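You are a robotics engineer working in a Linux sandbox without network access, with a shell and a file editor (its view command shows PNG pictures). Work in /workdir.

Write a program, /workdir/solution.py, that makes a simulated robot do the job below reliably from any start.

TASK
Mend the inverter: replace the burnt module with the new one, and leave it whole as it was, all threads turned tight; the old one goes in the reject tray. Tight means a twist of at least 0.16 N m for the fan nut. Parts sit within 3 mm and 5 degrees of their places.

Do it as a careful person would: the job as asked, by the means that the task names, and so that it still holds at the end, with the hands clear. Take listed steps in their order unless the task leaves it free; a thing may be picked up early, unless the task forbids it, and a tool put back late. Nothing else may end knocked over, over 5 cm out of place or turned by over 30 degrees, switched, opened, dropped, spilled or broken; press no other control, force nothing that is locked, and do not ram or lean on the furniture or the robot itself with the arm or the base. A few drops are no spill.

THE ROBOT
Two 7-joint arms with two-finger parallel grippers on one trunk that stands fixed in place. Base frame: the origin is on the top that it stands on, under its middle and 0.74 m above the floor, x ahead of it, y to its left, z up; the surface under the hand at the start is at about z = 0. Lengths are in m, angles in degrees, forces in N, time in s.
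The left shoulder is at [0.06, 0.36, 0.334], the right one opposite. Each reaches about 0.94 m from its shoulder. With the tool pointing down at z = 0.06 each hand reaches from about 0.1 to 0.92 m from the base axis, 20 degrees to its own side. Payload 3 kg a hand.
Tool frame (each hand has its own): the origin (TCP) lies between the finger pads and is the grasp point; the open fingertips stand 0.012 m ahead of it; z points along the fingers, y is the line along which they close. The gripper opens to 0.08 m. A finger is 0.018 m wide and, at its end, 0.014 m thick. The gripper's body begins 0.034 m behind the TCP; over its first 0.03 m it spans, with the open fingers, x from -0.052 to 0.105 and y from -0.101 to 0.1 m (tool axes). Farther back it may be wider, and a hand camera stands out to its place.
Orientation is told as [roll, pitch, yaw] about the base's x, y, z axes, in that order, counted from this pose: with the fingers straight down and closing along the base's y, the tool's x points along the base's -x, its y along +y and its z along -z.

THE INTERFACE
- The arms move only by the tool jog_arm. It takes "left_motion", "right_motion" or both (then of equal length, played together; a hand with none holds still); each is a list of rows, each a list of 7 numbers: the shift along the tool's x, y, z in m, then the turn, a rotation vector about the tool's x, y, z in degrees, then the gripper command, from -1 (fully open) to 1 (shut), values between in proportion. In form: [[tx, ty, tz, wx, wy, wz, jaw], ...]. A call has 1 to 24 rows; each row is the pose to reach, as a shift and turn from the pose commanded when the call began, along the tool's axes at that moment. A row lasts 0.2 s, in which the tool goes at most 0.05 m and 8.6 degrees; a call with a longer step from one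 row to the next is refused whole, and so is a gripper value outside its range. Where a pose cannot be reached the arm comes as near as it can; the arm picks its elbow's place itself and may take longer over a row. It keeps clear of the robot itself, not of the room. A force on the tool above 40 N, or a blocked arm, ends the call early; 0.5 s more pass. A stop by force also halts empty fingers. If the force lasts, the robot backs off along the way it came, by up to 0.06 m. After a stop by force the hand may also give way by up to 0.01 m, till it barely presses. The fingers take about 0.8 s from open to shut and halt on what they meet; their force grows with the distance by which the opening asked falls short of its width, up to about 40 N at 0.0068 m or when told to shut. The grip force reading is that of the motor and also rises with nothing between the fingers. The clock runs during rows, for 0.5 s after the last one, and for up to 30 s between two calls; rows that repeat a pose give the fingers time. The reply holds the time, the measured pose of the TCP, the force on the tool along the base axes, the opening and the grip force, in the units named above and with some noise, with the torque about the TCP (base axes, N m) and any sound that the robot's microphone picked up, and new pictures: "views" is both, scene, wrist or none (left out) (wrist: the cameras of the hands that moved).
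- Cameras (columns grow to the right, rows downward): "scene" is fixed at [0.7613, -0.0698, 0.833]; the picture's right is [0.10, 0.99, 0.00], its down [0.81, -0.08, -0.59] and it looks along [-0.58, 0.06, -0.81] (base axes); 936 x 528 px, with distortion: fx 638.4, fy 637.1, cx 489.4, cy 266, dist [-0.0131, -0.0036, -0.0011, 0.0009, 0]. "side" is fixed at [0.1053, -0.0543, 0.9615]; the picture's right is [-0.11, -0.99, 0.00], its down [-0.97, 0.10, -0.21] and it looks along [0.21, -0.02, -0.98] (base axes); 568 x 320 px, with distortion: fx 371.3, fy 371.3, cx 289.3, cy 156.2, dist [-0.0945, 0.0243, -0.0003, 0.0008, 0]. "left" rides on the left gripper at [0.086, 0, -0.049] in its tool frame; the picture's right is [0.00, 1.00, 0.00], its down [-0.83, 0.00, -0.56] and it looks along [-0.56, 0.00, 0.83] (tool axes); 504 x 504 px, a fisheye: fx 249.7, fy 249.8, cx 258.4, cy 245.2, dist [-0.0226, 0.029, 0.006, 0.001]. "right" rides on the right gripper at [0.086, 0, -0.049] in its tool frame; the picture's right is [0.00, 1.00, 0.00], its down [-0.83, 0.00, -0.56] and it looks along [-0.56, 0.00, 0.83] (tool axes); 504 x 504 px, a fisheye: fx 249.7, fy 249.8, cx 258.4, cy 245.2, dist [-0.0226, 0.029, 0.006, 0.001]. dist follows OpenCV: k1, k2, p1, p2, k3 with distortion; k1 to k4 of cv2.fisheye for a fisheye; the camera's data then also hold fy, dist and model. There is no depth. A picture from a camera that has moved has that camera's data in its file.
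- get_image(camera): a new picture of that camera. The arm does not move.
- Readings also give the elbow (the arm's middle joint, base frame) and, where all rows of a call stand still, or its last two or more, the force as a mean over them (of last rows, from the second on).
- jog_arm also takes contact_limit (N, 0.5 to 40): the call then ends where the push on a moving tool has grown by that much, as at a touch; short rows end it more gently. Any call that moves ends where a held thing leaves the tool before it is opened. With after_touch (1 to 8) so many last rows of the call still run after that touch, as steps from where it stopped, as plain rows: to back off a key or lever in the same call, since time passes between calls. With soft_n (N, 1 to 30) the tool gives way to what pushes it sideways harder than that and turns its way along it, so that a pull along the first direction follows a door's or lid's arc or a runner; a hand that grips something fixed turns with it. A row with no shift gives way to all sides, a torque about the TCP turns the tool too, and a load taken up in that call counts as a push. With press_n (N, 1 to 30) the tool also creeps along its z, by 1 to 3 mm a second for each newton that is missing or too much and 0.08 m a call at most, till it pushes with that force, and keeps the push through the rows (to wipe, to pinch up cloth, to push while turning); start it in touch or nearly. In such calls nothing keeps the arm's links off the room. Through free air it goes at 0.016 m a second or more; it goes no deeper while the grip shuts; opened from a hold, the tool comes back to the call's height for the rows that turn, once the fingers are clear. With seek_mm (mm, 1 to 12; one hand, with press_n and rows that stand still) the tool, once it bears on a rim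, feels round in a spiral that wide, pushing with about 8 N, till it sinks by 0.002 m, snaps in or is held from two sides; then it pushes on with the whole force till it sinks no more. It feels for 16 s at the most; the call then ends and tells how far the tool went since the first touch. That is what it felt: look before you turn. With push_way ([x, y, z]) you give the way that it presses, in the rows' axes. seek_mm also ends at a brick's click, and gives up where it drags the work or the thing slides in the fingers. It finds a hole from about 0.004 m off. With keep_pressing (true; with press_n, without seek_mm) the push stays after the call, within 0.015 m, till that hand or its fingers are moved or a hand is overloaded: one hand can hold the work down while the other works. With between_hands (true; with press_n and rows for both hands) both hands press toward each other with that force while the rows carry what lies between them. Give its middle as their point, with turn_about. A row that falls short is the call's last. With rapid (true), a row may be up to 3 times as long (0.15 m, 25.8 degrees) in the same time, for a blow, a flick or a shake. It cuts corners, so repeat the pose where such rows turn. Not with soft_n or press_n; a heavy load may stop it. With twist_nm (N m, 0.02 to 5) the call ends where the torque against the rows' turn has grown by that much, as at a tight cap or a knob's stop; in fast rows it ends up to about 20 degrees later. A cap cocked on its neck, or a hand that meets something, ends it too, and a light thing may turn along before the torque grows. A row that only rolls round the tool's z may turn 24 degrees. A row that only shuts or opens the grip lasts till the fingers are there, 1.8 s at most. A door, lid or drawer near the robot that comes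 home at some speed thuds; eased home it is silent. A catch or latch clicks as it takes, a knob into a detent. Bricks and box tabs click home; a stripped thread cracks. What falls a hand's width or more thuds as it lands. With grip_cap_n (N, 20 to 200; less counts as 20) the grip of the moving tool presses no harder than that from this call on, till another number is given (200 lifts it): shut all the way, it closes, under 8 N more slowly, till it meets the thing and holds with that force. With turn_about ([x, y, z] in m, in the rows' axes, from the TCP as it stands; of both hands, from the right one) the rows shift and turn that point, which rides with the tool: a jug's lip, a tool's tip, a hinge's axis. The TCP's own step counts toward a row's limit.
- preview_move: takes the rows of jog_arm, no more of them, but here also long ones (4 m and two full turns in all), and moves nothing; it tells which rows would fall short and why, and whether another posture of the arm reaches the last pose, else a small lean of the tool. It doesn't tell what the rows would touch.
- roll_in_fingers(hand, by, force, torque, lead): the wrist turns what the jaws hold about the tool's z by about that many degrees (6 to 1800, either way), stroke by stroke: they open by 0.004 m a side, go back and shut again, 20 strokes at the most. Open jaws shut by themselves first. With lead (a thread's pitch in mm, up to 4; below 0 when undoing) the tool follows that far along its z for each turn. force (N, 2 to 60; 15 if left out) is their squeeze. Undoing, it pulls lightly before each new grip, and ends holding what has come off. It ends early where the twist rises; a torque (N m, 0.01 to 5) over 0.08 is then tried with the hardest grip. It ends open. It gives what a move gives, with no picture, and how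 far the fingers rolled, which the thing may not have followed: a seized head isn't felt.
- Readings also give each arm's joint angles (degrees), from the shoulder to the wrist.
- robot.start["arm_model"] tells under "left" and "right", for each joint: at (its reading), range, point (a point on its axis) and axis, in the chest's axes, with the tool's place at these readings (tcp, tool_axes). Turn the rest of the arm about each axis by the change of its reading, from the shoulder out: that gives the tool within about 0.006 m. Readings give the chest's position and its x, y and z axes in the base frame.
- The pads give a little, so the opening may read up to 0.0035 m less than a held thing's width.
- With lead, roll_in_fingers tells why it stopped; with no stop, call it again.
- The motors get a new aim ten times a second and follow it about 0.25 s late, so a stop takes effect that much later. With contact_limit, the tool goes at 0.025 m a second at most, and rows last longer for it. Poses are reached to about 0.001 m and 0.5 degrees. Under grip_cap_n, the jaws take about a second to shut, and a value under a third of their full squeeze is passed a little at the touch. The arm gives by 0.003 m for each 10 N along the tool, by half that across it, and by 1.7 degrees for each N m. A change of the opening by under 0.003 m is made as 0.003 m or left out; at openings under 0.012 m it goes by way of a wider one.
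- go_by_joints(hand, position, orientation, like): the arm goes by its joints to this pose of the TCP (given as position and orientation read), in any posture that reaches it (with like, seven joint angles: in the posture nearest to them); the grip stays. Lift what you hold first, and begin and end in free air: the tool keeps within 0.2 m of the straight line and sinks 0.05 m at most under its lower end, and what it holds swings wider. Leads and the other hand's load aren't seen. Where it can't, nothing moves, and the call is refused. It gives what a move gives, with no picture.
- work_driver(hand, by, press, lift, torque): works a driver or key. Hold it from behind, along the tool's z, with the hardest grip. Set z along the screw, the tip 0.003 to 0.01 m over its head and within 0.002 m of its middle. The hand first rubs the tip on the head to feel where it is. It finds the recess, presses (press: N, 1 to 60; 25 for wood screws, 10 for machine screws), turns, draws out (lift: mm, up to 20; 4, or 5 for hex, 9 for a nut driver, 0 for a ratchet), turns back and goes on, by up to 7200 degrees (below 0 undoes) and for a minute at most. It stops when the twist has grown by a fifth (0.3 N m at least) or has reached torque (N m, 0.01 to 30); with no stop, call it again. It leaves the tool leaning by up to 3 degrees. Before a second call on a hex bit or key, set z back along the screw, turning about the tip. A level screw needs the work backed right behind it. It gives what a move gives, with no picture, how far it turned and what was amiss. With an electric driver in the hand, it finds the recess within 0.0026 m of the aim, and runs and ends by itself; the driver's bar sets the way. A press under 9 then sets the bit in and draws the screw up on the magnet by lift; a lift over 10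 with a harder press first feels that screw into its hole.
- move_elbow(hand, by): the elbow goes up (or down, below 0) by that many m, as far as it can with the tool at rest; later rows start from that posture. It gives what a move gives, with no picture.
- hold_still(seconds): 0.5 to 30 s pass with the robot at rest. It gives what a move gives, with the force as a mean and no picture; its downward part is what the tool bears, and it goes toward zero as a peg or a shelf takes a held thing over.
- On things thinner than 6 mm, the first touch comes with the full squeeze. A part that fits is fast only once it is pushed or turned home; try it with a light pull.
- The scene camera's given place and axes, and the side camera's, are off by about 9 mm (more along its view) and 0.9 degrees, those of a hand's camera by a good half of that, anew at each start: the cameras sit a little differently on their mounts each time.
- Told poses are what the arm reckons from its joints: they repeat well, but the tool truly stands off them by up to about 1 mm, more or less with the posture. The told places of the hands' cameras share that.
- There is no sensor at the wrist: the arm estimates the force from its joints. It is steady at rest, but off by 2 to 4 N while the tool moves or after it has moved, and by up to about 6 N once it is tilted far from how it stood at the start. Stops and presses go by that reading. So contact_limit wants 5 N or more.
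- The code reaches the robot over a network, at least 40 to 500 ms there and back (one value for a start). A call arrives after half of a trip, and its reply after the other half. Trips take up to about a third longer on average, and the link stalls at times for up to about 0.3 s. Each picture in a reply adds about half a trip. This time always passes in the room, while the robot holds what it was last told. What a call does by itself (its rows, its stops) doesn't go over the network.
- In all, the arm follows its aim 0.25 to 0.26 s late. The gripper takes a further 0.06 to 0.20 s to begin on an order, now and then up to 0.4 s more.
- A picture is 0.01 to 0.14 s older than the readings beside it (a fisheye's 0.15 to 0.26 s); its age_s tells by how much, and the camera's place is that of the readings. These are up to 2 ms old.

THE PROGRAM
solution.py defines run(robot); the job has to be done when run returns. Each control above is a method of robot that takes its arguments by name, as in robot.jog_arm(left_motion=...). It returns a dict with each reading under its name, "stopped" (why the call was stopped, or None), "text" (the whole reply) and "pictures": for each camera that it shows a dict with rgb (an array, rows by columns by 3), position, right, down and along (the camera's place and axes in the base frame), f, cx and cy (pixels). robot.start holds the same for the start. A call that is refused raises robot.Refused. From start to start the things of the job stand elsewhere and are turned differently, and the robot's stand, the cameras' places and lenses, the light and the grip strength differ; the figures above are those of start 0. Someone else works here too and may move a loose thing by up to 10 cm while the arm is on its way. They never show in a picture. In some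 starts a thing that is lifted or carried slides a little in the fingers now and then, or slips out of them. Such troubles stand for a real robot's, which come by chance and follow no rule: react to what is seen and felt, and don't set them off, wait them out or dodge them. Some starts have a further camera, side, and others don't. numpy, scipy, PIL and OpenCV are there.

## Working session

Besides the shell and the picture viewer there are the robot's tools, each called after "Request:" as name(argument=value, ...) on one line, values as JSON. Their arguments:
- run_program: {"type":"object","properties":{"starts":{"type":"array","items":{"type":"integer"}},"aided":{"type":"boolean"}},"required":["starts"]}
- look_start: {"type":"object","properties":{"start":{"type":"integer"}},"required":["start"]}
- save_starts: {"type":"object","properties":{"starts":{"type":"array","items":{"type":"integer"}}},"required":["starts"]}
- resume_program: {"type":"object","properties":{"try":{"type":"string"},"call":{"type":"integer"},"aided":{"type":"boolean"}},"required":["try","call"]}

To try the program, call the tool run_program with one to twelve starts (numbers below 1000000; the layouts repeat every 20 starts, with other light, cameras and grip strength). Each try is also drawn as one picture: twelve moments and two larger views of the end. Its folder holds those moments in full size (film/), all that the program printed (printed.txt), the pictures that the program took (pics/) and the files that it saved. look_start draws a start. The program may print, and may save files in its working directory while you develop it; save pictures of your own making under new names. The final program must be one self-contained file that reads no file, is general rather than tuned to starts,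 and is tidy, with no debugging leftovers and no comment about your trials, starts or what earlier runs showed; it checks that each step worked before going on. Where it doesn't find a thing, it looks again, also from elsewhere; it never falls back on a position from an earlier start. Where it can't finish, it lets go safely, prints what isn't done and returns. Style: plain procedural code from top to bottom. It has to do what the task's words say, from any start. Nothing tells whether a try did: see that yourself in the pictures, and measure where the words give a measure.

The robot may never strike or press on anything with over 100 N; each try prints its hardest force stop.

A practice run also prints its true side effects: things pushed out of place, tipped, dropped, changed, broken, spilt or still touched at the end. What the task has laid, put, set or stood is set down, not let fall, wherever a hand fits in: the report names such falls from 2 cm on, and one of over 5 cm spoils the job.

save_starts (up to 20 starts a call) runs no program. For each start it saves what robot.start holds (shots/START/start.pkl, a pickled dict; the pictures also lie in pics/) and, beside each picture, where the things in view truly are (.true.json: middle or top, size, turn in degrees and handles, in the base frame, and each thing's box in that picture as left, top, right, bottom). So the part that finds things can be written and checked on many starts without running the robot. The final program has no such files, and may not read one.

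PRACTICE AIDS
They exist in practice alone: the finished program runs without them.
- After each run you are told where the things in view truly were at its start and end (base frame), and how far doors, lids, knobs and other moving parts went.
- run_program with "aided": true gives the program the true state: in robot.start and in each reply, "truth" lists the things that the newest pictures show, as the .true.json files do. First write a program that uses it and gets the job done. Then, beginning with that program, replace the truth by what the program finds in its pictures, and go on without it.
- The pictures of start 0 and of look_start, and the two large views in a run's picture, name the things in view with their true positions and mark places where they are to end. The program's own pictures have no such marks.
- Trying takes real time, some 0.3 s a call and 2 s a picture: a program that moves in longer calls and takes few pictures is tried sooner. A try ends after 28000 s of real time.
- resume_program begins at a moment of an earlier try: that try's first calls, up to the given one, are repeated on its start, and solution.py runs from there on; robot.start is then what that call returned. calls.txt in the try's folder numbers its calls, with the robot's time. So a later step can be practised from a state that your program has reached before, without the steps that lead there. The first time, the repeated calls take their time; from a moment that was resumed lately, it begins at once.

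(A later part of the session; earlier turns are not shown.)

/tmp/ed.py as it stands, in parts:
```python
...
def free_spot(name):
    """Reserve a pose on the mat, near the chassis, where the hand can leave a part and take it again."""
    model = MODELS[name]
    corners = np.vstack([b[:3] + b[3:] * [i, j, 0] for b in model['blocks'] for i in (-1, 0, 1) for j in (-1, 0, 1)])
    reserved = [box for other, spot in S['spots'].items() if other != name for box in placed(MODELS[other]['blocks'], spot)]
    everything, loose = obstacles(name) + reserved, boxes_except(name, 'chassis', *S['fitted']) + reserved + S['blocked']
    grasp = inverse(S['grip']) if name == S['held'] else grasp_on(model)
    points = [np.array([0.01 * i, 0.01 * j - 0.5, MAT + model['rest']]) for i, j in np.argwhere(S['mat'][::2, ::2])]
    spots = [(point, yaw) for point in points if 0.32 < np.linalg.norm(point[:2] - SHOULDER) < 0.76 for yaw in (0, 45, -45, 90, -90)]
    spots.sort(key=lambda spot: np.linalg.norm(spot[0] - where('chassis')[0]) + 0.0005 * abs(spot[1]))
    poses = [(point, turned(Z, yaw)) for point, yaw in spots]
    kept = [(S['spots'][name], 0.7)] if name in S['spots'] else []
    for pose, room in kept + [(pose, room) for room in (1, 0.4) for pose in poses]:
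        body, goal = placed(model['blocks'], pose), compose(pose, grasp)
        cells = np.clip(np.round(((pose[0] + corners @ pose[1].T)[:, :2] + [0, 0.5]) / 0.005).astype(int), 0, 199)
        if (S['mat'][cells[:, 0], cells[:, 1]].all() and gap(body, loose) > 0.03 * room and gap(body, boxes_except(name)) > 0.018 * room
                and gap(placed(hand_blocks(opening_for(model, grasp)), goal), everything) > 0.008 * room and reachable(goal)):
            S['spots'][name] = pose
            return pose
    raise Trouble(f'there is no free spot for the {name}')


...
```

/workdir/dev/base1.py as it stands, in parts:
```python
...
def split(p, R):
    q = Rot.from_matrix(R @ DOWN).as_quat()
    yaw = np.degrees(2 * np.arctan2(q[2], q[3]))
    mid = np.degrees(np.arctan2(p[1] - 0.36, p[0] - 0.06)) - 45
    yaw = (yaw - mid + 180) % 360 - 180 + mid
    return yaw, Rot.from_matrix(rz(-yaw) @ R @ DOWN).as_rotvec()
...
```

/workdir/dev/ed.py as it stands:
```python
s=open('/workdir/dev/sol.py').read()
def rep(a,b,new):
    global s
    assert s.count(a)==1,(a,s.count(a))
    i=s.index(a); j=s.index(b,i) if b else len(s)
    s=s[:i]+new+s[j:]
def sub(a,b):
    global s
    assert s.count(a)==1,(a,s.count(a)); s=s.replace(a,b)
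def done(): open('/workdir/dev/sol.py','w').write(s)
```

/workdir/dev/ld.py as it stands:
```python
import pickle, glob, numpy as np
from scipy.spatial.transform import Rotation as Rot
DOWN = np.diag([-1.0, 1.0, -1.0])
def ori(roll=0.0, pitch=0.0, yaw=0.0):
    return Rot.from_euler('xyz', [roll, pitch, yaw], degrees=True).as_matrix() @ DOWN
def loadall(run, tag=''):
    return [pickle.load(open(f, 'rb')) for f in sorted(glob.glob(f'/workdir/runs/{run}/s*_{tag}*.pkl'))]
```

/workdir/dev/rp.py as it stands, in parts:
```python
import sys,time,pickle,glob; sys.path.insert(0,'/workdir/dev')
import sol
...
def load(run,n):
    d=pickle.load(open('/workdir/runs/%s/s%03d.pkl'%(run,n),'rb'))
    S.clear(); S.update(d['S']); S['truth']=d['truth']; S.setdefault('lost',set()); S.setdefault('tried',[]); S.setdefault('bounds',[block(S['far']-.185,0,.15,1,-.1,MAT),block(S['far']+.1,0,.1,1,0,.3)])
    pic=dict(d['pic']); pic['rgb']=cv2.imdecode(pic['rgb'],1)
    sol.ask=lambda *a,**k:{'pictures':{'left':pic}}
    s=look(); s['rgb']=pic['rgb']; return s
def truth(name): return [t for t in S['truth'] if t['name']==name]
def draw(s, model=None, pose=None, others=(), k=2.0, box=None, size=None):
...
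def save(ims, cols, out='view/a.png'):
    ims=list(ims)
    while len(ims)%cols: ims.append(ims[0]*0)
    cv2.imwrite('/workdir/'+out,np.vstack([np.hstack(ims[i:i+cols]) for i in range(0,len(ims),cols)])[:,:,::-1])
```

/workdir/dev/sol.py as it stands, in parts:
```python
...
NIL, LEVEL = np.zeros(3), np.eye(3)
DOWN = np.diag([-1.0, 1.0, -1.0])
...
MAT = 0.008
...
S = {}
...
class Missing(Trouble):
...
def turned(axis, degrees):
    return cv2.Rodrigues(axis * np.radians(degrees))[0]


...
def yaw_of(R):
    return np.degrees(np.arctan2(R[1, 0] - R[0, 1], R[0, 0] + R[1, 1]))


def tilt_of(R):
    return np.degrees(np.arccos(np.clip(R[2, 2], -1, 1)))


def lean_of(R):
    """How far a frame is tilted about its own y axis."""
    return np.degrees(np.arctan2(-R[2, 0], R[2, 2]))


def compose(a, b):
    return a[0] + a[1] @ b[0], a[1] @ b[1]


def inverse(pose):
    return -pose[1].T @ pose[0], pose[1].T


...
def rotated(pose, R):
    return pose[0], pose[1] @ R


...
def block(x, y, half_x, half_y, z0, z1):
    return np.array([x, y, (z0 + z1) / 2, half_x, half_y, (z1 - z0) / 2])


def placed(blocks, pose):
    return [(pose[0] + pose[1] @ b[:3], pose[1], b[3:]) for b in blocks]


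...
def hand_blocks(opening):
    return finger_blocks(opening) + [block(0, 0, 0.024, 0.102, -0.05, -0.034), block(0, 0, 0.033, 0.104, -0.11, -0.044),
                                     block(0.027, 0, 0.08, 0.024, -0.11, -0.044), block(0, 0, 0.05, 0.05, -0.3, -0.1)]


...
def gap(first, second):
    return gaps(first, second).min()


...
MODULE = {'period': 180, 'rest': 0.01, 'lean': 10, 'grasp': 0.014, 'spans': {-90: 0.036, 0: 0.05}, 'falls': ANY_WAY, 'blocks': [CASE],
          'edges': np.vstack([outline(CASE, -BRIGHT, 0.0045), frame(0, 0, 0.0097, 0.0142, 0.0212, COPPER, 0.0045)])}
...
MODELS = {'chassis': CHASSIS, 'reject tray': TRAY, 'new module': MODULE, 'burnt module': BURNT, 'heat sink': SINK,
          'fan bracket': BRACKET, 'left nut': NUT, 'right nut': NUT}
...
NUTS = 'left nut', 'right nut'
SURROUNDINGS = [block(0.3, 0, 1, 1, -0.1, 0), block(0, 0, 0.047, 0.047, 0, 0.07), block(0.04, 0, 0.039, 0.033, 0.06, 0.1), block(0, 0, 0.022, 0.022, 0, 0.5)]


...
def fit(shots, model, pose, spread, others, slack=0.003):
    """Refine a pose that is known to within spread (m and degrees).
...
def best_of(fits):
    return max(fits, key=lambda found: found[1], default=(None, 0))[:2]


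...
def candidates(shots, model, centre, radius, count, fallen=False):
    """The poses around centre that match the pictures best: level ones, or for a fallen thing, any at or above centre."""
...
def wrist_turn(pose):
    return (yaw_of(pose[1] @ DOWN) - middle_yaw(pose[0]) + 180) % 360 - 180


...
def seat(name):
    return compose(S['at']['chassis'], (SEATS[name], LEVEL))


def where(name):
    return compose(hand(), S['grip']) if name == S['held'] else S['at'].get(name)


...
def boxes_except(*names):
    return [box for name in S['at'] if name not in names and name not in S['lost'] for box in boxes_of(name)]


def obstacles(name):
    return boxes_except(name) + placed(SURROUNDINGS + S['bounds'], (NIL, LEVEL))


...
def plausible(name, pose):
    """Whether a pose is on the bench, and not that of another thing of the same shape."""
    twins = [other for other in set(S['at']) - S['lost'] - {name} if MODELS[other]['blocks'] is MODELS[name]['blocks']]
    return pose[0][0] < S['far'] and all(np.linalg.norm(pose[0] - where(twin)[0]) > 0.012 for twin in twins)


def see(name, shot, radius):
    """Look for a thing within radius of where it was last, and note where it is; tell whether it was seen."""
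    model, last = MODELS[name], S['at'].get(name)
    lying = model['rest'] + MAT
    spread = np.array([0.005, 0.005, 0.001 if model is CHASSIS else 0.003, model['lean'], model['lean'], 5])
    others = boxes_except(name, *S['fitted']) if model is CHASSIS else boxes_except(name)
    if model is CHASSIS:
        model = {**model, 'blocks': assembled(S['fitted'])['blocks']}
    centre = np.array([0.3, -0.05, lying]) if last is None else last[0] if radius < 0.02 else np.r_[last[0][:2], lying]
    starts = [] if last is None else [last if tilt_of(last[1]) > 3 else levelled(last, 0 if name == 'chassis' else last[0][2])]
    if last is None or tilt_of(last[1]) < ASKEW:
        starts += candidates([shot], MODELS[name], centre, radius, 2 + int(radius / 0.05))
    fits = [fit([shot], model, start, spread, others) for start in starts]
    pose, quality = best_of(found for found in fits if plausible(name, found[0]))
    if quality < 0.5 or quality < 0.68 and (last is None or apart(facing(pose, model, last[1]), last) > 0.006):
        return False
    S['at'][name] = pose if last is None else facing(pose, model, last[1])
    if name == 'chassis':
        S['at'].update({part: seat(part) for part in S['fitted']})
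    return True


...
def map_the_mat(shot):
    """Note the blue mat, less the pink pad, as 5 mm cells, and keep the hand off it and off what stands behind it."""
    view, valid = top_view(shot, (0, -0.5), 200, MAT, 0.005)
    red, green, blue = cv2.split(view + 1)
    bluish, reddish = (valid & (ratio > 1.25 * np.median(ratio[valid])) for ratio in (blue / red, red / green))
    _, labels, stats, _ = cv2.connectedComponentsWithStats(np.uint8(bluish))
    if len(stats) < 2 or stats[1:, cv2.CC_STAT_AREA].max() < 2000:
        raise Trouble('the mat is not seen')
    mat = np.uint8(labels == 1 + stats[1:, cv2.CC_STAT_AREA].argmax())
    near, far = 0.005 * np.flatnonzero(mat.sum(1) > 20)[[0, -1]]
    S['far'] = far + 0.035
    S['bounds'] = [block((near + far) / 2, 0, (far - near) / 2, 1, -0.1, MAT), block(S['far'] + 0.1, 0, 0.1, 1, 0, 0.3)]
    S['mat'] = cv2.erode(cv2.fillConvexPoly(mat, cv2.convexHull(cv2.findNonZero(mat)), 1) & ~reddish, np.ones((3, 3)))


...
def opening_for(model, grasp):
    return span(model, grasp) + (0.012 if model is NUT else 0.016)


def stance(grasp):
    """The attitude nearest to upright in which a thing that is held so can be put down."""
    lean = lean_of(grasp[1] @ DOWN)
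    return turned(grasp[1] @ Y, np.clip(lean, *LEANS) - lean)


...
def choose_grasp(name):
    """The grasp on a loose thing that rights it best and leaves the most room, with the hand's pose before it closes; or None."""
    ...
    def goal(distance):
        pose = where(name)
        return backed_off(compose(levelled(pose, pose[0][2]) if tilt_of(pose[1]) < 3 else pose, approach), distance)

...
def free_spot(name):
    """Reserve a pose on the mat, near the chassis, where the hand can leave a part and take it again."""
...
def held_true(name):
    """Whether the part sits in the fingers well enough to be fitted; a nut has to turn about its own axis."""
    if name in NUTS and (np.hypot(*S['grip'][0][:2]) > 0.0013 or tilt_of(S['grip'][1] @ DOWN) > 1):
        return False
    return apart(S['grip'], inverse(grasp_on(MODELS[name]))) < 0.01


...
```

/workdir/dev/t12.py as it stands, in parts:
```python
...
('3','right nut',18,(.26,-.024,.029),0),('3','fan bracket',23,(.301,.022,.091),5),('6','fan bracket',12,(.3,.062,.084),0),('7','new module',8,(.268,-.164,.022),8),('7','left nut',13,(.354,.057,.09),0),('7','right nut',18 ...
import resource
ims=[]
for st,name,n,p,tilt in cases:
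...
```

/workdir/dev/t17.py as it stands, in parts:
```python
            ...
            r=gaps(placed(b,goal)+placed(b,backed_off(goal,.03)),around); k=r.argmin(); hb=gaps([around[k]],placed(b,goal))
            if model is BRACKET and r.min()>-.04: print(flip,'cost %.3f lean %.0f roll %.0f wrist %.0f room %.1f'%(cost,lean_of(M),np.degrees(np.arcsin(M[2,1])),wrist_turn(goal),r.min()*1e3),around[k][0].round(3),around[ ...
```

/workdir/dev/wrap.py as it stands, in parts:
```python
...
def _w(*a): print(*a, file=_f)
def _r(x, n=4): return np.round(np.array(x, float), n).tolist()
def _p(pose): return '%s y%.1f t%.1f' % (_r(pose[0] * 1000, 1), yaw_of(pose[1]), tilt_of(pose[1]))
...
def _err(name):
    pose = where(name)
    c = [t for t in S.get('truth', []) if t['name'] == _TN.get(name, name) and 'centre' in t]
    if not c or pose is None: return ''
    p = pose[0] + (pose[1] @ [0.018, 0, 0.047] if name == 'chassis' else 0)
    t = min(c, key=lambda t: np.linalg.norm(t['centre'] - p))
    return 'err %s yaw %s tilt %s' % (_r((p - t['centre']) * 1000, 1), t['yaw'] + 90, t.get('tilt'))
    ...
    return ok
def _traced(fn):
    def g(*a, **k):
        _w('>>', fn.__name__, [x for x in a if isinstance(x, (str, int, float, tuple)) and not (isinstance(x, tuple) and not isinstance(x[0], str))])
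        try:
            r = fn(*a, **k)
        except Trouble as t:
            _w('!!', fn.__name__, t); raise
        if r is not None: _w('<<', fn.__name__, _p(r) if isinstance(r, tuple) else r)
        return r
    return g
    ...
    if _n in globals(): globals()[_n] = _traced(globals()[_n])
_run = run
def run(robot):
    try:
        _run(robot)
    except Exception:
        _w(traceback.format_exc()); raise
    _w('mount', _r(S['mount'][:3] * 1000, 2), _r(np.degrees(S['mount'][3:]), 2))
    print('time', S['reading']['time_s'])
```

```bash
cd /workdir/dev; cat > /tmp/e1.py <<'E'
import sys; sys.path.insert(0,'/workdir/dev')
from ed import *
sub("return boxes_except(name) + placed(SURROUNDINGS + S['bounds'], (NIL, LEVEL))","return boxes_except(name) + S['fixed']")
sub("""    S['bounds'] = [block((near + far) / 2, 0, (far - near) / 2, 1, -0.1, MAT), block(S['far'] + 0.1, 0, 0.1, 1, 0, 0.3)]
""","""    S['fixed'] = (placed(SURROUNDINGS + [block((near + far) / 2, 0, (far - near) / 2, 1, -0.1, MAT)], (NIL, LEVEL))
                  + placed([LEAFLET], (S['far'] * X, turned(Y, 20))))
""")
sub("""SURROUNDINGS = [block(0.3, 0, 1, 1, -0.1, 0), block(0, 0, 0.047, 0.047, 0, 0.07), block(0.04, 0, 0.039, 0.033, 0.06, 0.1), block(0, 0, 0.022, 0.022, 0, 0.5)]
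""","""BENCH, LEAFLET = block(0.3, 0, 1, 1, -0.1, 0), block(0.1, 0, 0.1, 1, -0.1, 0.285)
TRUNK = block(0, 0, 0.047, 0.047, 0, 0.07), block(0.04, 0, 0.039, 0.033, 0.06, 0.1), block(0, 0, 0.022, 0.022, 0, 0.5)
""")
sub("placed(SURROUNDINGS + [block((near + far) / 2, 0, (far - near) / 2, 1, -0.1, MAT)], (NIL, LEVEL))","placed([BENCH, *TRUNK, block((near + far) / 2, 0, (far - near) / 2, 1, -0.1, MAT)], (NIL, LEVEL))")
sub("keep the hand off it and off what stands behind it.","keep the hand off it and off the leaflet that leans behind it.")
done()
E
python3 /tmp/e1.py; sed -i "s/S.setdefault('bounds',\[block(S\['far'\]-.185,0,.15,1,-.1,MAT),block(S\['far'\]+.1,0,.1,1,0,.3)\])/S.setdefault('fixed',fixed(S['far']))/" rp.py; cat >> rp.py <<'E'
def fixed(far): return placed([BENCH,*TRUNK,block(far-.185,0,.15,1,-.1,MAT)],(NIL,LEVEL))+placed([LEAFLET],(far*X,turned(Y,20)))
E
sed -i 's/r.min()>-.04/r.min()>-.4/' t17.py; python3 t17.py 2>&1 | tail -40
```

```text
180 cost 0.001 lean -6 roll 52 wrist -169 room -48.1 [0.636 0.    0.053] [0.1    1.     0.1925] 9
180 cost 0.003 lean -6 roll 32 wrist -167 room -14.1 [ 0.375 -0.044  0.036] [0.012   0.042   0.01575] 0
180 cost 0.013 lean -6 roll 52 wrist -169 room -47.1 [0.636 0.    0.053] [0.1    1.     0.1925] 9
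180 cost 0.015 lean -6 roll 32 wrist -167 room -11.3 [ 0.375 -0.044  0.036] [0.012   0.042   0.01575] 0
180 cost 0.025 lean -6 roll 52 wrist -169 room -46.1 [0.636 0.    0.053] [0.1    1.     0.1925] 9
180 cost 0.027 lean -6 roll 32 wrist -167 room -8.5 [ 0.375 -0.044  0.036] [0.012   0.042   0.01575] 0
180 cost 0.008 lean -0 roll 52 wrist -166 room -47.6 [0.636 0.    0.053] [0.1    1.     0.1925] 9
180 cost 0.010 lean -0 roll 32 wrist -166 room -13.2 [ 0.375 -0.044  0.036] [0.012   0.042   0.01575] 0
180 cost 0.020 lean -0 roll 52 wrist -166 room -46.6 [0.636 0.    0.053] [0.1    1.     0.1925] 9
180 cost 0.022 lean -0 roll 32 wrist -166 room -10.4 [ 0.375 -0.044  0.036] [0.012   0.042   0.01575] 0
180 cost 0.032 lean -0 roll 52 wrist -166 room -45.6 [0.636 0.    0.053] [0.1    1.     0.1925] 9
180 cost 0.034 lean -0 roll 32 wrist -165 room -7.6 [ 0.375 -0.044  0.036] [0.012   0.042   0.01575] 0
180 cost 0.009 lean -15 roll 52 wrist -173 room -47.1 [0.636 0.    0.053] [0.1    1.     0.1925] 9
180 cost 0.011 lean -15 roll 32 wrist -170 room -14.7 [ 0.375 -0.044  0.036] [0.012   0.042   0.01575] 0
180 cost 0.021 lean -15 roll 52 wrist -173 room -46.0 [0.636 0.    0.053] [0.1    1.     0.1925] 9
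180 cost 0.024 lean -15 roll 32 wrist -170 room -12.5 [ 0.375 -0.044  0.036] [0.012   0.042   0.01575] 0
180 cost 0.034 lean -15 roll 52 wrist -173 room -45.0 [0.636 0.    0.053] [0.1    1.     0.1925] 9
180 cost 0.036 lean -15 roll 32 wrist -170 room -9.7 [ 0.375 -0.044  0.036] [0.012   0.042   0.01575] 0
180 cost 0.009 lean 15 roll 52 wrist -159 room -37.5 [0.636 0.    0.053] [0.1    1.     0.1925] 9
180 cost 0.011 lean 15 roll 32 wrist -161 room -14.2 [ 0.375 -0.044  0.036] [0.012   0.042   0.01575] 0
180 cost 0.021 lean 15 roll 52 wrist -159 room -36.5 [0.636 0.    0.053] [0.1    1.     0.1925] 9
180 cost 0.024 lean 15 roll 32 wrist -161 room -12.5 [ 0.375 -0.044  0.036] [0.012   0.042   0.01575] 0
180 cost 0.034 lean 15 roll 52 wrist -159 room -35.5 [0.636 0.    0.053] [0.1    1.     0.1925] 9
180 cost 0.036 lean 15 roll 32 wrist -161 room -9.7 [ 0.375 -0.044  0.036] [0.012   0.042   0.01575] 0
180 cost 0.011 lean 30 roll 52 wrist -151 room -17.6 [0.375 0.054 0.038] [0.009  0.025  0.0185] 7
180 cost 0.013 lean 30 roll 32 wrist -157 room -13.9 [ 0.375 -0.044  0.036] [0.012   0.042   0.01575] 0
180 cost 0.023 lean 30 roll 52 wrist -151 room -16.9 [ 0.375 -0.044  0.036] [0.012   0.042   0.01575] 0
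180 cost 0.025 lean 30 roll 32 wrist -157 room -12.3 [ 0.375 -0.044  0.036] [0.012   0.042   0.01575] 0
180 cost 0.035 lean 30 roll 52 wrist -151 room -16.9 [ 0.375 -0.044  0.036] [0.012   0.042   0.01575] 0
180 cost 0.037 lean 30 roll 32 wrist -157 room -10.7 [ 0.375 -0.044  0.036] [0.012   0.042   0.01575] 0
180 cost 0.011 lean -28 roll 52 wrist -180 room -46.9 [0.636 0.    0.053] [0.1    1.     0.1925] 9
180 cost 0.013 lean -28 roll 32 wrist -174 room -16.3 [ 0.375 -0.044  0.036] [0.012   0.042   0.01575] 0
180 cost 0.023 lean -28 roll 52 wrist -180 room -45.9 [0.636 0.    0.053] [0.1    1.     0.1925] 9
180 cost 0.025 lean -28 roll 32 wrist -174 room -14.0 [ 0.375 -0.044  0.036] [0.012   0.042   0.01575] 0
180 cost 0.035 lean -28 roll 52 wrist -180 room -44.9 [0.636 0.    0.053] [0.1    1.     0.1925] 9
180 cost 0.037 lean -28 roll 32 wrist -173 room -11.2 [ 0.375 -0.044  0.036] [0.012   0.042   0.01575] 0
180 cost 0.035 lean -28 roll -4 wrist -79 room 1.6 [ 0.327 -0.006  0.06 ] [0.001  0.074  0.0149] 0
((array([ 0.29372295, -0.15471502,  0.01917784]), array([[-0.80915944,  0.04463764, -0.58589119],
       [-0.58388878,  0.05064464,  0.81025244],
       [ 0.06584   ,  0.9977187 , -0.01491617]])), np.float64(0.7142857142857143), np.int64(152))
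```

```bash
cd /workdir/dev; sed -i 's/r.min()>-.4/r.min()>-.4 and abs(np.degrees(np.arcsin(M[2,1])))<10/' t17.py; python3 t17.py 2>&1 | tail -20; cat t9.py; cat t16.py
```

```text
((array([ 0.34414367, -0.00928516,  0.06916754]), array([[ 0.60558254, -0.0464555 ,  0.79442537],
       [ 0.07875862,  0.99689219, -0.00174179],
       [-0.79187554,  0.06362264,  0.60735928]])), np.float64(0.6871165644171779), np.int64(346))
0 cost 0.035 lean 30 roll 4 wrist 101 room 1.7 [ 0.327 -0.006  0.06 ] [0.001  0.074  0.0149] 3
0 cost 0.013 lean 48 roll 4 wrist 101 room -27.2 [0.636 0.    0.053] [0.1    1.     0.1925] 9
0 cost 0.025 lean 48 roll 4 wrist 101 room -26.2 [0.636 0.    0.053] [0.1    1.     0.1925] 9
0 cost 0.037 lean 48 roll 4 wrist 101 room -25.1 [0.636 0.    0.053] [0.1    1.     0.1925] 9
180 cost 0.035 lean -28 roll -4 wrist -79 room 1.6 [ 0.327 -0.006  0.06 ] [0.001  0.074  0.0149] 0
((array([ 0.29372295, -0.15471502,  0.01917784]), array([[-0.80915944,  0.04463764, -0.58589119],
       [-0.58388878,  0.05064464,  0.81025244],
       [ 0.06584   ,  0.9977187 , -0.01491617]])), np.float64(0.7142857142857143), np.int64(152))
import sys,time; sys.path.insert(0,'/workdir/dev')
import sol
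from sol import *
from ld import loadall
import pickle
cal=pickle.load(open('/workdir/dev/cal1.pkl','rb'))
def shot_of(l):
    S['reading']=l['last']; sol.ask=lambda *a,**k:{'pictures':{'left':l['pic']}}
    return look()
def reset(): S.update(opening=0.08, mount=np.zeros(6), at={}, held=None, grip=None, spots={}, blocked=[], far=1.0, strokes={}, fitted={'burnt module', 'heat sink', 'fan bracket', *NUTS})
_fit=sol.fit; Q=[]
def f(*a,**k):
    r=_fit(*a,**k); Q.append(round(float(r[1]),2)); return r
sol.fit=f
sol.reachable=lambda g: abs(wrist_turn(g))<152
if __name__=='__main__':
  for st in (1,2,5,10,12,14,16,17):
    reset(); l=loadall('009_start%d'%st,'over')[0]; s=shot_of(l)
    for name in ('chassis','reject tray','new module'):
        Q.clear(); t0=time.time(); ok=see(name,s,.4); print(st,name,ok,sorted(Q)[::-1][:5],where(name)[0].round(4) if ok else '',round(tilt_of(where(name)[1])) if ok else '','%.1fs'%(time.time()-t0))
        if name=='chassis': S['mount']=cal[st][0]; see(name,s,.016); map_the_mat(s); print('  far-cx',S['far']-where('chassis')[0][0], S['mat'].sum())
    c=where('chassis')[0]
    for name in (*NUTS,'fan bracket','heat sink'):
        S['fitted'].discard(name); S['held']=name; S['grip']=inverse(grasp_on(MODELS[name])); S['reading']['left_gripper_width']=MODELS[name]['width']
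        t0=time.time()
        try:
            p=free_spot(name); print('   ',name,(p[0]-c).round(3),yaw_of(p[1]).round(),'%.1fs'%(time.time()-t0)); S['at'][name]=p
        except Trouble as t: print('   ',t)
        S['held']=None
    S['fitted'].discard('burnt module'); S['at'].pop('burnt module')
    try: print('    grasp',choose_grasp('new module'))
    except Trouble as t: print('   ',t)
from rp import *
cases=[('13','new module',8,(0.395,-0.109,0.018),0),('13','left nut',13,(.354,.107,.09),0),('13','right nut',18,(.307,-.044,.029),0),('13','fan bracket',23,(.347,.019,.091),5),
('14','left nut',10,(.325,.128,.015),0),('14','right nut',15,(.294,-.154,.019),90),('14','fan bracket',20,(.344,-.009,.069),53),('3','new module',8,(.287,-.075,.026),18),('3','left nut',13,(.21,.077,.015),180),
('3','right nut',18,(.26,-.024,.029),0),('3','fan bracket',23,(.301,.022,.091),5),('7','new module',8,(.268,-.164,.022),8),('7','left nut',13,(.354,.057,.09),0),('7','right nut',18,(.409,-.242,.015),0)]
sol.straighten=lambda:None
def prep(st,n):
    shots=[load('024_start'+st,n+k) for k in range(3)]; it=iter(shots); sol.look_from=lambda v:next(it)
    S['at']={k:v for k,v in S['at'].items() if k in S['fitted'] or k in('chassis','reject tray')}
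    S['held']=None
if sys.argv[1]=='true':
  for st,name,n,p,tilt in cases:
    prep(st,n); p=np.array(p); t0=time.time(); pose,sup=examine(name,p+[.02,-.02,0]); t1=time.time()
    S['at'][name]=pose; ch=choose_grasp(name); t2=time.time()
    out='none'
    if ch:
        g,a=ch; goal=compose(where(name),a); M=goal[1]@DOWN
        out='lean %.0f roll %.0f wrist %.0f rel %.0f tcp z %.1f stance %.0f room %.1f'%(lean_of(M),np.degrees(np.arcsin(M[2,1])),wrist_turn(goal),lean_of(g[1]@DOWN),goal[0][2]*1e3,tilt_of(stance(g)),1e3*gap(placed(hand_blocks(opening_for(MODELS[name],g)),goal),obstacles(name)))
        S['held']=name; S['grip']=inverse(g)
        try: sp=free_spot(name); out+=' spot %s'%sp[0].round(3)
        except Trouble as e: out+=' NO SPOT'
    print(st,name,tilt,np.round((pose[0]-p)*1e3),round(tilt_of(pose[1])),round(sup),'%.0fs %.1fs %.1fs'%(t1-t0,t2-t1,time.time()-t2),out,flush=True)
else:
  for st,_,n,p,tilt in cases[1:4]+cases[6:7]+cases[9:10]+cases[12:]:
    for name in ('new module','left nut'):
        prep(st,n); c=np.array(S['reading']['left_position']); S['fitted'].discard('burnt module'); S['at'].pop('burnt module')
        pose,sup=examine(name,c); print(st,n,name,pose and pose[0].round(3),round(sup),[(t['name'],t['centre']) for t in S['truth'] if pose and 'centre' in t and np.linalg.norm(t['centre']-pose[0])<.01],flush=True)
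```

```bash
cd /workdir/dev; cat > t10.py <<'E'
from rp import *
import json,glob
for st in range(20):
    T={}
    for f in glob.glob(f'/workdir/shots/{st}/pics/*.true.json'):
        j=json.load(open(f)); j=j if isinstance(j,list) else j.get('things',j)
        for t in j:
            if 'centre' in t: T.setdefault(t['name'],t)
    S.clear(); S.update(opening=0.08, mount=np.zeros(6), at={}, held=None, grip=None, spots={}, blocked=[], lost=set(),tried=[], strokes={}, fitted={'burnt module', 'heat sink', 'fan bracket', *NUTS})
    S['reading']=pickle.load(open(f'/workdir/shots/{st}/start.pkl','rb'))
    c=np.r_[T['fan bracket']['centre'][:2],0]; S['at']['chassis']=c,LEVEL
    S['at'].update({p:seat(p) for p in S['fitted']}); S['at']['reject tray']=c+[-.017,-.315,.023],LEVEL
    t=T['new module']; R=turned(Y,-t['tilt'])@turned(Z,t['yaw']+90); S['at']['new module']=np.array(t['centre']),R
    x,y=np.meshgrid(.005*np.arange(200),.005*np.arange(200)-.5,indexing='ij'); u,v=x-c[0],y-c[1]
    m=(u>-.125)&(u<.171)&(abs(v)<.388)&~((abs(u+.047)<.042)&(abs(v+.175)<.047))
    S['mat']=np.uint8(m); S['far']=c[0]+.203; S['fixed']=fixed(S['far']); out=[]; t0=time.time()
    for name in ('heat sink','fan bracket',*NUTS):
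        try: p=free_spot(name); out.append('%s %d'%((p[0]-c)[:2].round(2),yaw_of(p[1]).round()))
        except Trouble as e: out.append('NONE')
    for n,p in S['spots'].items(): S['at'][n]=p; S['fitted'].discard(n)
    S['fitted'].discard('burnt module'); S['at'].pop('burnt module')
    res=[]
    for name in ('new module','heat sink','fan bracket',*NUTS):
        ch=choose_grasp(name)
        if not ch: res.append('NOGRASP'); continue
        g,a=ch; goal=compose(where(name),a); M=goal[1]@DOWN
        S['grip']=inverse(g); ok=held_true(name)
        res.append('%s l%.0f w%.0f r%.0f'%('T' if ok else 'regrasp',lean_of(M),wrist_turn(goal),1e3*gap(placed(hand_blocks(opening_for(MODELS[name],g)),goal),obstacles(name))))
        if not ok:
            S['held']=name; S['reading']['left_gripper_width']=.04
            try: p=free_spot(name); res.append('->%s'%(p[0]-c)[:2].round(2))
            except Trouble: res.append('NOSPOT')
            S['held']=None
    print(st,c[:2],out,res,'%.1fs'%(time.time()-t0),flush=True)
E
python3 t10.py
```

```text
0 [0.304 0.045] ['[0.06 0.2 ] 0', '[ 0.11 -0.19] 0', '[-0.09 -0.  ] 90', '[-0.09 -0.07] 90'] ['regrasp l15 w1 r4', '->[ 0.02 -0.18]', 'T l-0 w-23 r13', 'T l-0 w11 r4', 'T l-0 w110 r1', 'T l-0 w114 r1'] 3.8s
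1 [ 0.354 -0.055] ['[-0.   0.2] 0', '[ 0.11 -0.2 ] 0', '[-0.09  0.13] 0', '[-0.09 -0.06] 90'] ['regrasp l15 w-60 r7', '->[ 0.02 -0.18]', 'T l-0 w-8 r13', 'T l-0 w12 r4', 'T l-0 w10 r1', 'T l-0 w112 r1'] 4.3s
2 [0.254 0.045] ['[0.1  0.16] 45', '[ 0.11 -0.19] 0', '[ 0.01 -0.16] -45', '[ 0.15 -0.  ] 90'] ['regrasp l0 w-68 r6', '->[0.15 0.26]', 'T l-0 w27 r12', 'T l-0 w15 r4', 'T l-0 w-23 r1', 'T l-0 w88 r1'] 4.5s
3 [0.304 0.045] ['[0.06 0.2 ] 0', '[ 0.11 -0.19] 0', '[-0.09  0.03] 90', '[-0.1  -0.12] 0'] ['T l-0 w117 r5', 'T l-0 w-23 r13', 'T l-0 w11 r4', 'T l-0 w108 r1', 'T l-0 w27 r1'] 3.0s
4 [0.304 0.045] ['[0.06 0.2 ] 0', '[ 0.11 -0.19] 0', '[-0.09  0.02] 90', '[-0.1  -0.13] 0'] ['T l-0 w-21 r10', 'T l-0 w-23 r13', 'T l-0 w11 r4', 'T l-0 w108 r1', 'T l-0 w28 r1'] 3.1s
5 [ 0.354 -0.005] ['[-0.   0.2] 0', '[ 0.11 -0.2 ] 0', '[-0.11  0.06] 45', '[0.09 0.14] 0'] ['T l-0 w-24 r10', 'T l-0 w-15 r13', 'T l-0 w9 r4', 'T l-0 w60 r1', 'T l-0 w-14 r1'] 3.5s
6 [0.254 0.045] ['[0.1  0.16] 45', '[ 0.11 -0.19] 0', '[ 0.01 -0.16] -45', '[ 0.15 -0.  ] 90'] ['T l3 w-109 r10', 'T l-0 w27 r12', 'T l-0 w15 r4', 'T l-0 w-23 r1', 'T l-0 w88 r1'] 3.8s
7 [ 0.354 -0.005] ['[-0.   0.2] 0', '[ 0.11 -0.2 ] 0', '[-0.09 -0.01] 90', '[-0.11  0.06] 45'] ['T l-11 w130 r9', 'T l-0 w-15 r13', 'T l-0 w9 r4', 'T l-0 w107 r1', 'T l-0 w60 r1'] 3.5s
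8 [0.254 0.045] ['[0.1  0.16] 45', '[ 0.11 -0.19] 0', '[ 0.01 -0.16] -45', '[ 0.15 -0.  ] 90'] ['T l-0 w-60 r10', 'T l-0 w27 r12', 'T l-0 w15 r4', 'T l-0 w-23 r1', 'T l-0 w88 r1'] 3.4s
9 [0.304 0.045] ['[0.06 0.2 ] 0', '[ 0.11 -0.19] 0', '[-0.09 -0.  ] 90', '[-0.09 -0.07] 90'] ['regrasp l15 w-17 r6', '->[ 0.02 -0.18]', 'T l-0 w-23 r13', 'T l-0 w11 r4', 'T l-0 w110 r1', 'T l-0 w114 r1'] 3.8s
10 [0.254 0.045] ['[0.1  0.16] 45', '[ 0.11 -0.19] 0', '[-0.1  -0.13] 0', '[ 0.01 -0.16] -45'] ['regrasp l30 w93 r2', 'NOSPOT', 'T l-0 w27 r12', 'T l-0 w15 r4', 'T l-0 w34 r1', 'T l-0 w-23 r1'] 5.8s
11 [0.304 0.045] ['[0.06 0.2 ] 0', '[ 0.11 -0.19] 0', '[-0.09 -0.  ] 90', '[-0.09 -0.07] 90'] ['regrasp l15 w4 r11', '->[ 0.02 -0.18]', 'T l-0 w-23 r13', 'T l-0 w11 r4', 'T l-0 w110 r1', 'T l-0 w114 r1'] 3.7s
12 [0.354 0.045] ['[0.01 0.2 ] 0', '[ 0.11 -0.19] 0', '[-0.09 -0.  ] 90', '[-0.09  0.06] 90'] ['T l8 w-120 r6', 'T l-0 w-23 r13', 'T l-0 w7 r4', 'T l-0 w103 r1', 'T l-0 w96 r1'] 3.4s
13 [0.354 0.045] ['[0.01 0.2 ] 0', '[ 0.11 -0.19] 0', '[-0.09 -0.  ] 90', '[-0.09  0.06] 90'] ['T l-0 w2 r10', 'T l-0 w-23 r13', 'T l-0 w7 r4', 'T l-0 w103 r1', 'T l-0 w96 r1'] 3.1s
14 [ 0.304 -0.005] ['[0.04 0.2 ] 0', '[ 0.11 -0.2 ] 0', '[-0.09 -0.01] 90', '[-0.11  0.06] 45'] ['T l8 w-107 r7', 'T l-0 w-14 r13', 'T l-0 w13 r4', 'T l-0 w113 r1', 'T l-0 w67 r1'] 2.4s
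15 [0.304 0.045] ['[0.06 0.2 ] 0', '[ 0.11 -0.19] 0', '[-0.09 -0.  ] 90', '[-0.09 -0.07] 90'] ['T l-0 w107 r10', 'T l-0 w-23 r13', 'T l-0 w11 r4', 'T l-0 w110 r1', 'T l-0 w114 r1'] 2.7s
16 [ 0.354 -0.005] ['[-0.   0.2] 0', '[ 0.11 -0.2 ] 0', '[-0.09 -0.01] 90', '[-0.11  0.06] 45'] ['T l-0 w27 r7', 'T l-0 w-15 r13', 'T l-0 w9 r4', 'T l-0 w107 r1', 'T l-0 w60 r1'] 2.2s
17 [ 0.254 -0.055] ['[0.05 0.2 ] 0', '[ 0.11 -0.2 ] 0', '[-0.09 -0.03] 90', '[-0.09 -0.09] 90'] ['T l-0 w105 r10', 'T l-0 w-2 r13', 'T l-0 w19 r4', 'T l-0 w122 r1', 'T l-0 w124 r1'] 3.0s
18 [ 0.304 -0.005] ['[0.04 0.2 ] 0', '[ 0.11 -0.2 ] 0', '[-0.09 -0.01] 90', '[-0.11  0.06] 45'] ['T l11 w-68 r9', 'T l-0 w-14 r13', 'T l-0 w13 r4', 'T l-0 w113 r1', 'T l-0 w67 r1'] 2.2s
19 [ 0.254 -0.005] ['[0.09 0.2 ] 0', '[ 0.11 -0.2 ] 0', '[-0.09 -0.08] 90', '[ 0.01 -0.16] -45'] ['T l-0 w-17 r10', 'T l-0 w-14 r13', 'T l-0 w17 r4', 'T l-0 w122 r1', 'T l-0 w-21 r1'] 3.0s
```

```bash
cd /workdir/dev; python3 - <<'E'
s=open('wrap.py').read()
a=s.index('def _traced'); b=s.index('_run = run')
s=s[:a]+'''def _show(r):
    if isinstance(r, tuple) and len(r) == 2 and isinstance(r[0], np.ndarray): return _p(r)
    if isinstance(r, tuple): return ' | '.join(_show(x) for x in r)
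    return str(_r(r) if isinstance(r, (np.ndarray, float)) else r)
def _traced(fn):
    def g(*a, **k):
        _w('>>', fn.__name__, [_show(x) for x in a if not isinstance(x, dict)]); t0 = time.process_time()
        try:
            r = fn(*a, **k)
        except Trouble as t:
            _w('!!', fn.__name__, t); raise
        if r is not None or fn.__name__ == 'choose_grasp': _w('<<', fn.__name__, _show(r), '%.1fs' % (time.process_time() - t0))
        if fn.__name__ == 'search' and r: _w('  found', _p(where(a[0])), _err(a[0]))
        if fn.__name__ == 'choose_grasp' and r:
            g0 = compose(where(a[0]), r[1]); M = g0[1] @ DOWN
            _w('  grasp', _r(g0[0] * 1000, 1), 'lean %.0f roll %.0f wrist %.0f rel %.0f stance %.0f' % (lean_of(M), np.degrees(np.arcsin(M[2, 1])), wrist_turn(g0), lean_of(r[0][1] @ DOWN), tilt_of(stance(r[0]))))
        return r
    return g
for _n in 'survey calibrate take_off reject fit_part run_down start_nut stalls inspect withdraw free_spot choose_grasp line_up press_home set_down holds_on place_in_tray check_seated lay_aside put_down_here examine search tidy_up pick_up_true'.split():
    globals()[_n] = _traced(globals()[_n])
'''+s[b:]
s=s.replace("    print('time', S['reading']['time_s'])","    import resource\n    print('time', S['reading']['time_s'], 'cpu %.0f' % time.process_time(), 'MB', resource.getrusage(0).ru_maxrss // 1024)")
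open('wrap.py','w').write(s)
E
python3 t14.py 023_start16 2>&1 | tail -20
```

```text
  differ 5 new module True 1.0 False 0.64
  differ 16 reject tray False 0.66 True 0.9
  differ 24 burnt module False 0.48 True 0.48
023_start16
  inverter chassis       n22 err old 0.54/1.0 new 0.55/1.0  q old 0.90/0.82 new 0.90/0.82 t0.3
  reject tray            n2 err old 2.61/3.9 new 2.58/3.8  q old 0.95/0.93 new 0.96/0.91 t0.3
  fan nut                n27 err old 0.60/1.2 new 0.64/1.4  q old 0.95/0.86 new 0.95/0.88 t0.0
  fan nut hand           n14 err old 1.76/2.8 new 0.99/1.6  q old 0.78/0.75 new 0.78/0.75 t0.0
  new module             n5 err old 1.02/1.7 new 1.11/1.7  q old 0.98/0.92 new 0.98/0.92 t0.1
  fan bracket            n6 err old 0.80/1.2 new 0.80/1.2  q old 0.93/0.85 new 0.93/0.85 t0.1
  fan bracket hand       n3 err old 0.83/1.0 new 0.86/1.0  q old 0.70/0.68 new 0.70/0.68 t0.1
  finned heat sink       n6 err old 1.09/1.3 new 1.11/1.3  q old 0.98/0.96 new 0.98/0.96 t0.1
  finned heat sink hand  n3 err old 0.97/1.5 new 0.96/1.4  q old 0.86/0.84 new 0.86/0.84 t0.1
  burnt module           n1 err old 0.51/0.5 new 0.51/0.5  q old 0.87/0.87 new 0.87/0.87 t0.0
  new module hand        n2 err old 0.89/1.1 new 0.92/1.1  q old 0.90/0.84 new 0.90/0.84 t0.0
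```

```bash
cd /workdir/dev; grep -n -A6 "shot 5$" ../runs/023_start16/log.txt | cut -c1-200; cat > tv.py <<'E'
from rp import *
s=load('023_start16',5); print(list(S['at'])); print(truth('new module'))
S['at'].pop('new module',None)
for r,c in ((.4,np.array([.3,-.05,.018])),):
    cs=candidates([s],MODULE,c,r,30)
    for k,p in enumerate(cs):
        f=fit([s],MODULE,p,np.array([.005,.005,.003,10,10,5]),boxes_except('x')); print(k,p[0].round(3),round(yaw_of(p[1])),round(f[1],2),f[0][0].round(3))
save([draw(s)],1)
E
python3 tv.py
```

```text
16:  shot 5
17-  see chassis 0.016 True [0.89, 0.89, 0.89] [354.1, -5.1, -0.1] y0.3 t0.0 err [0.1, 0.0, -0.1] yaw 0.0 tilt 0 0.2s
18-  see reject tray 0.4 True [0.97, 0.97, 0.97, 0.96] [339.3, -322.2, 20.8] y0.1 t1.1 err [2.3, -2.2, -2.2] yaw 0.0 tilt 0 0.6s
19-  see new module 0.4 True [1.0, 1.0, 1.0, 0.86] [217.7, -83.4, 16.6] y1.3 t20.0 err [1.7, -0.4, 1.6] yaw 1.0 tilt 19 0.5s
20->> free_spot ['heat sink']
21-  preview ['every row is in reach']
22-<< free_spot [350.0, 190.0, 23.0] y0.0 t0.0
['chassis', 'left nut', 'fan bracket', 'heat sink', 'burnt module', 'right nut']
[{'name': 'new module', 'centre': [0.216, -0.083, 0.015], 'size': [0.05, 0.036, 0.02], 'yaw': -89.0, 'tilt': 19, 'foot_top_z': [0.0, 0.03]}]
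0 [ 0.218 -0.084  0.018] 0 0.64 [ 0.219 -0.082  0.017]
1 [ 0.218 -0.078  0.018] 0 0.64 [ 0.22  -0.081  0.018]
2 [0.516 0.002 0.018] 0 0.41 [0.515 0.005 0.018]
3 [0.516 0.026 0.018] 0 0.39 [0.515 0.024 0.017]
4 [ 0.516 -0.02   0.018] 0 0.36 [ 0.516 -0.018  0.017]
5 [0.414 0.052 0.018] 175 0.09 [0.413 0.053 0.019]
6 [0.516 0.01  0.018] 0 0.41 [0.515 0.012 0.017]
7 [0.516 0.016 0.018] 0 0.43 [0.516 0.019 0.017]
8 [ 0.516 -0.004  0.018] 0 0.41 [ 0.515 -0.003  0.018]
9 [ 0.516 -0.012  0.018] 0 0.38 [ 0.515 -0.013  0.018]
10 [ 0.622 -0.122  0.018] 66 0.46 [ 0.62  -0.125  0.017]
11 [ 0.612 -0.118  0.018] 66 0.49 [ 0.611 -0.12   0.017]
12 [0.446 0.058 0.018] 0 0.18 [0.447 0.056 0.018]
13 [0.516 0.032 0.018] 0 0.36 [0.515 0.034 0.017]
14 [ 0.212 -0.082  0.018] 175 0.99 [ 0.216 -0.084  0.014]
15 [0.446 0.048 0.018] 0 0.06 [0.443 0.053 0.017]
16 [0.432 0.058 0.018] 0 0.06 [0.432 0.057 0.018]
17 [0.414 0.058 0.018] 175 0.09 [0.413 0.056 0.018]
18 [ 0.628 -0.126  0.018] 66 0.43 [ 0.626 -0.128  0.014]
19 [ 0.224 -0.084  0.018] 169 0.58 [ 0.22  -0.082  0.018]
20 [ 0.376 -0.022  0.018] 93 0.38 [ 0.377 -0.022  0.018]
21 [ 0.516 -0.026  0.018] 0 0.33 [ 0.515 -0.029  0.019]
22 [ 0.346 -0.072  0.018] 87 0.0 [ 0.346 -0.072  0.018]
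23 [0.524 0.028 0.018] 0 0.43 [0.524 0.029 0.018]
24 [0.376 0.082 0.018] 87 0.22 [0.374 0.08  0.018]
25 [0.526 0.022 0.018] 0 0.42 [0.524 0.021 0.018]
26 [0.37  0.082 0.018] 93 0.21 [0.368 0.08  0.018]
27 [ 0.218 -0.072  0.018] 0 0.45 [ 0.22  -0.073  0.018]
28 [0.306 0.064 0.018] 175 0.22 [0.308 0.064 0.018]
29 [0.306 0.052 0.018] 0 0.28 [0.308 0.052 0.018]
```

```bash
cd /workdir/dev; cat > /tmp/e1.py <<'E'
import sys; sys.path.insert(0,'/workdir/dev')
from ed import *
sub('''    model, last = MODELS[name], S['at'].get(name)
    lying = model''','''    def best_from(starts):
        fits = (fit([shot], model, start, spread, others) for start in starts)
        return best_of(found for found in fits if plausible(name, found[0]))

    model, last = MODELS[name], S['at'].get(name)
    lying = model''')
sub('''    fits = [fit([shot], model, start, spread, others) for start in starts]
    pose, quality = best_of(found for found in fits if plausible(name, found[0]))
''','''    pose, quality = best_from(starts)
    if 0 < quality < 0.8 and model['lean'] > 5:
        pose, quality = best_from(rotated(pose, turned(axis, 16)) for axis in (NIL, X, Y, -X, -Y))
''')
sub("for yaw in (0, 45, -45, 90, -90)]","for yaw in range(-135, 181, 45)]")
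done()
E
python3 /tmp/e1.py; python3 t14.py 023_start16 | head -5; python3 t10.py | cut -c1-250 | grep -n "regrasp\|NO"
```

```text
  differ 16 reject tray False 0.66 True 0.9
  differ 24 burnt module False 0.48 True 0.48
023_start16
  inverter chassis       n22 err old 0.54/1.0 new 0.55/1.0  q old 0.90/0.82 new 0.90/0.82 t0.4
  reject tray            n2 err old 2.61/3.9 new 2.58/3.8  q old 0.95/0.93 new 0.96/0.91 t0.4
1:0 [0.304 0.045] ['[0.06 0.2 ] 0', '[ 0.11 -0.19] 0', '[-0.09 -0.  ] 90', '[-0.09 -0.07] 90'] ['regrasp l15 w1 r4', '->[ 0.02 -0.18]', 'T l-0 w-23 r13', 'T l-0 w11 r4', 'T l-0 w110 r1', 'T l-0 w114 r1'] 3.7s
2:1 [ 0.354 -0.055] ['[-0.   0.2] 0', '[ 0.11 -0.2 ] 0', '[-0.09  0.13] 0', '[-0.09 -0.06] 90'] ['regrasp l15 w-60 r7', '->[ 0.02 -0.18]', 'T l-0 w-8 r13', 'T l-0 w12 r4', 'T l-0 w10 r1', 'T l-0 w112 r1'] 3.8s
3:2 [0.254 0.045] ['[0.1  0.16] 45', '[ 0.11 -0.19] 0', '[ 0.01 -0.16] -45', '[ 0.15 -0.  ] 90'] ['regrasp l0 w-68 r6', '->[0.15 0.26]', 'T l-0 w27 r12', 'T l-0 w15 r4', 'T l-0 w-23 r1', 'T l-0 w88 r1'] 4.3s
10:9 [0.304 0.045] ['[0.06 0.2 ] 0', '[ 0.11 -0.19] 0', '[-0.09 -0.  ] 90', '[-0.09 -0.07] 90'] ['regrasp l15 w-17 r6', '->[ 0.02 -0.18]', 'T l-0 w-23 r13', 'T l-0 w11 r4', 'T l-0 w110 r1', 'T l-0 w114 r1'] 2.9s
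11:10 [0.254 0.045] ['[0.1  0.16] 45', '[ 0.11 -0.19] 0', '[-0.1  -0.13] 0', '[ 0.01 -0.16] -45'] ['regrasp l30 w93 r2', '->[0.13 0.26]', 'T l-0 w27 r12', 'T l-0 w15 r4', 'T l-0 w34 r1', 'T l-0 w-23 r1'] 5.6s
12:11 [0.304 0.045] ['[0.06 0.2 ] 0', '[ 0.11 -0.19] 0', '[-0.09 -0.  ] 90', '[-0.09 -0.07] 90'] ['regrasp l15 w4 r11', '->[ 0.02 -0.18]', 'T l-0 w-23 r13', 'T l-0 w11 r4', 'T l-0 w110 r1', 'T l-0 w114 r1'] 3.7s
```

```bash
cd /workdir; cp dev/sol.py dev/sol_025.py; cat dev/sol.py dev/wrap.py > solution.py; python3 -c "import solution"
```

```text
(no output)
```

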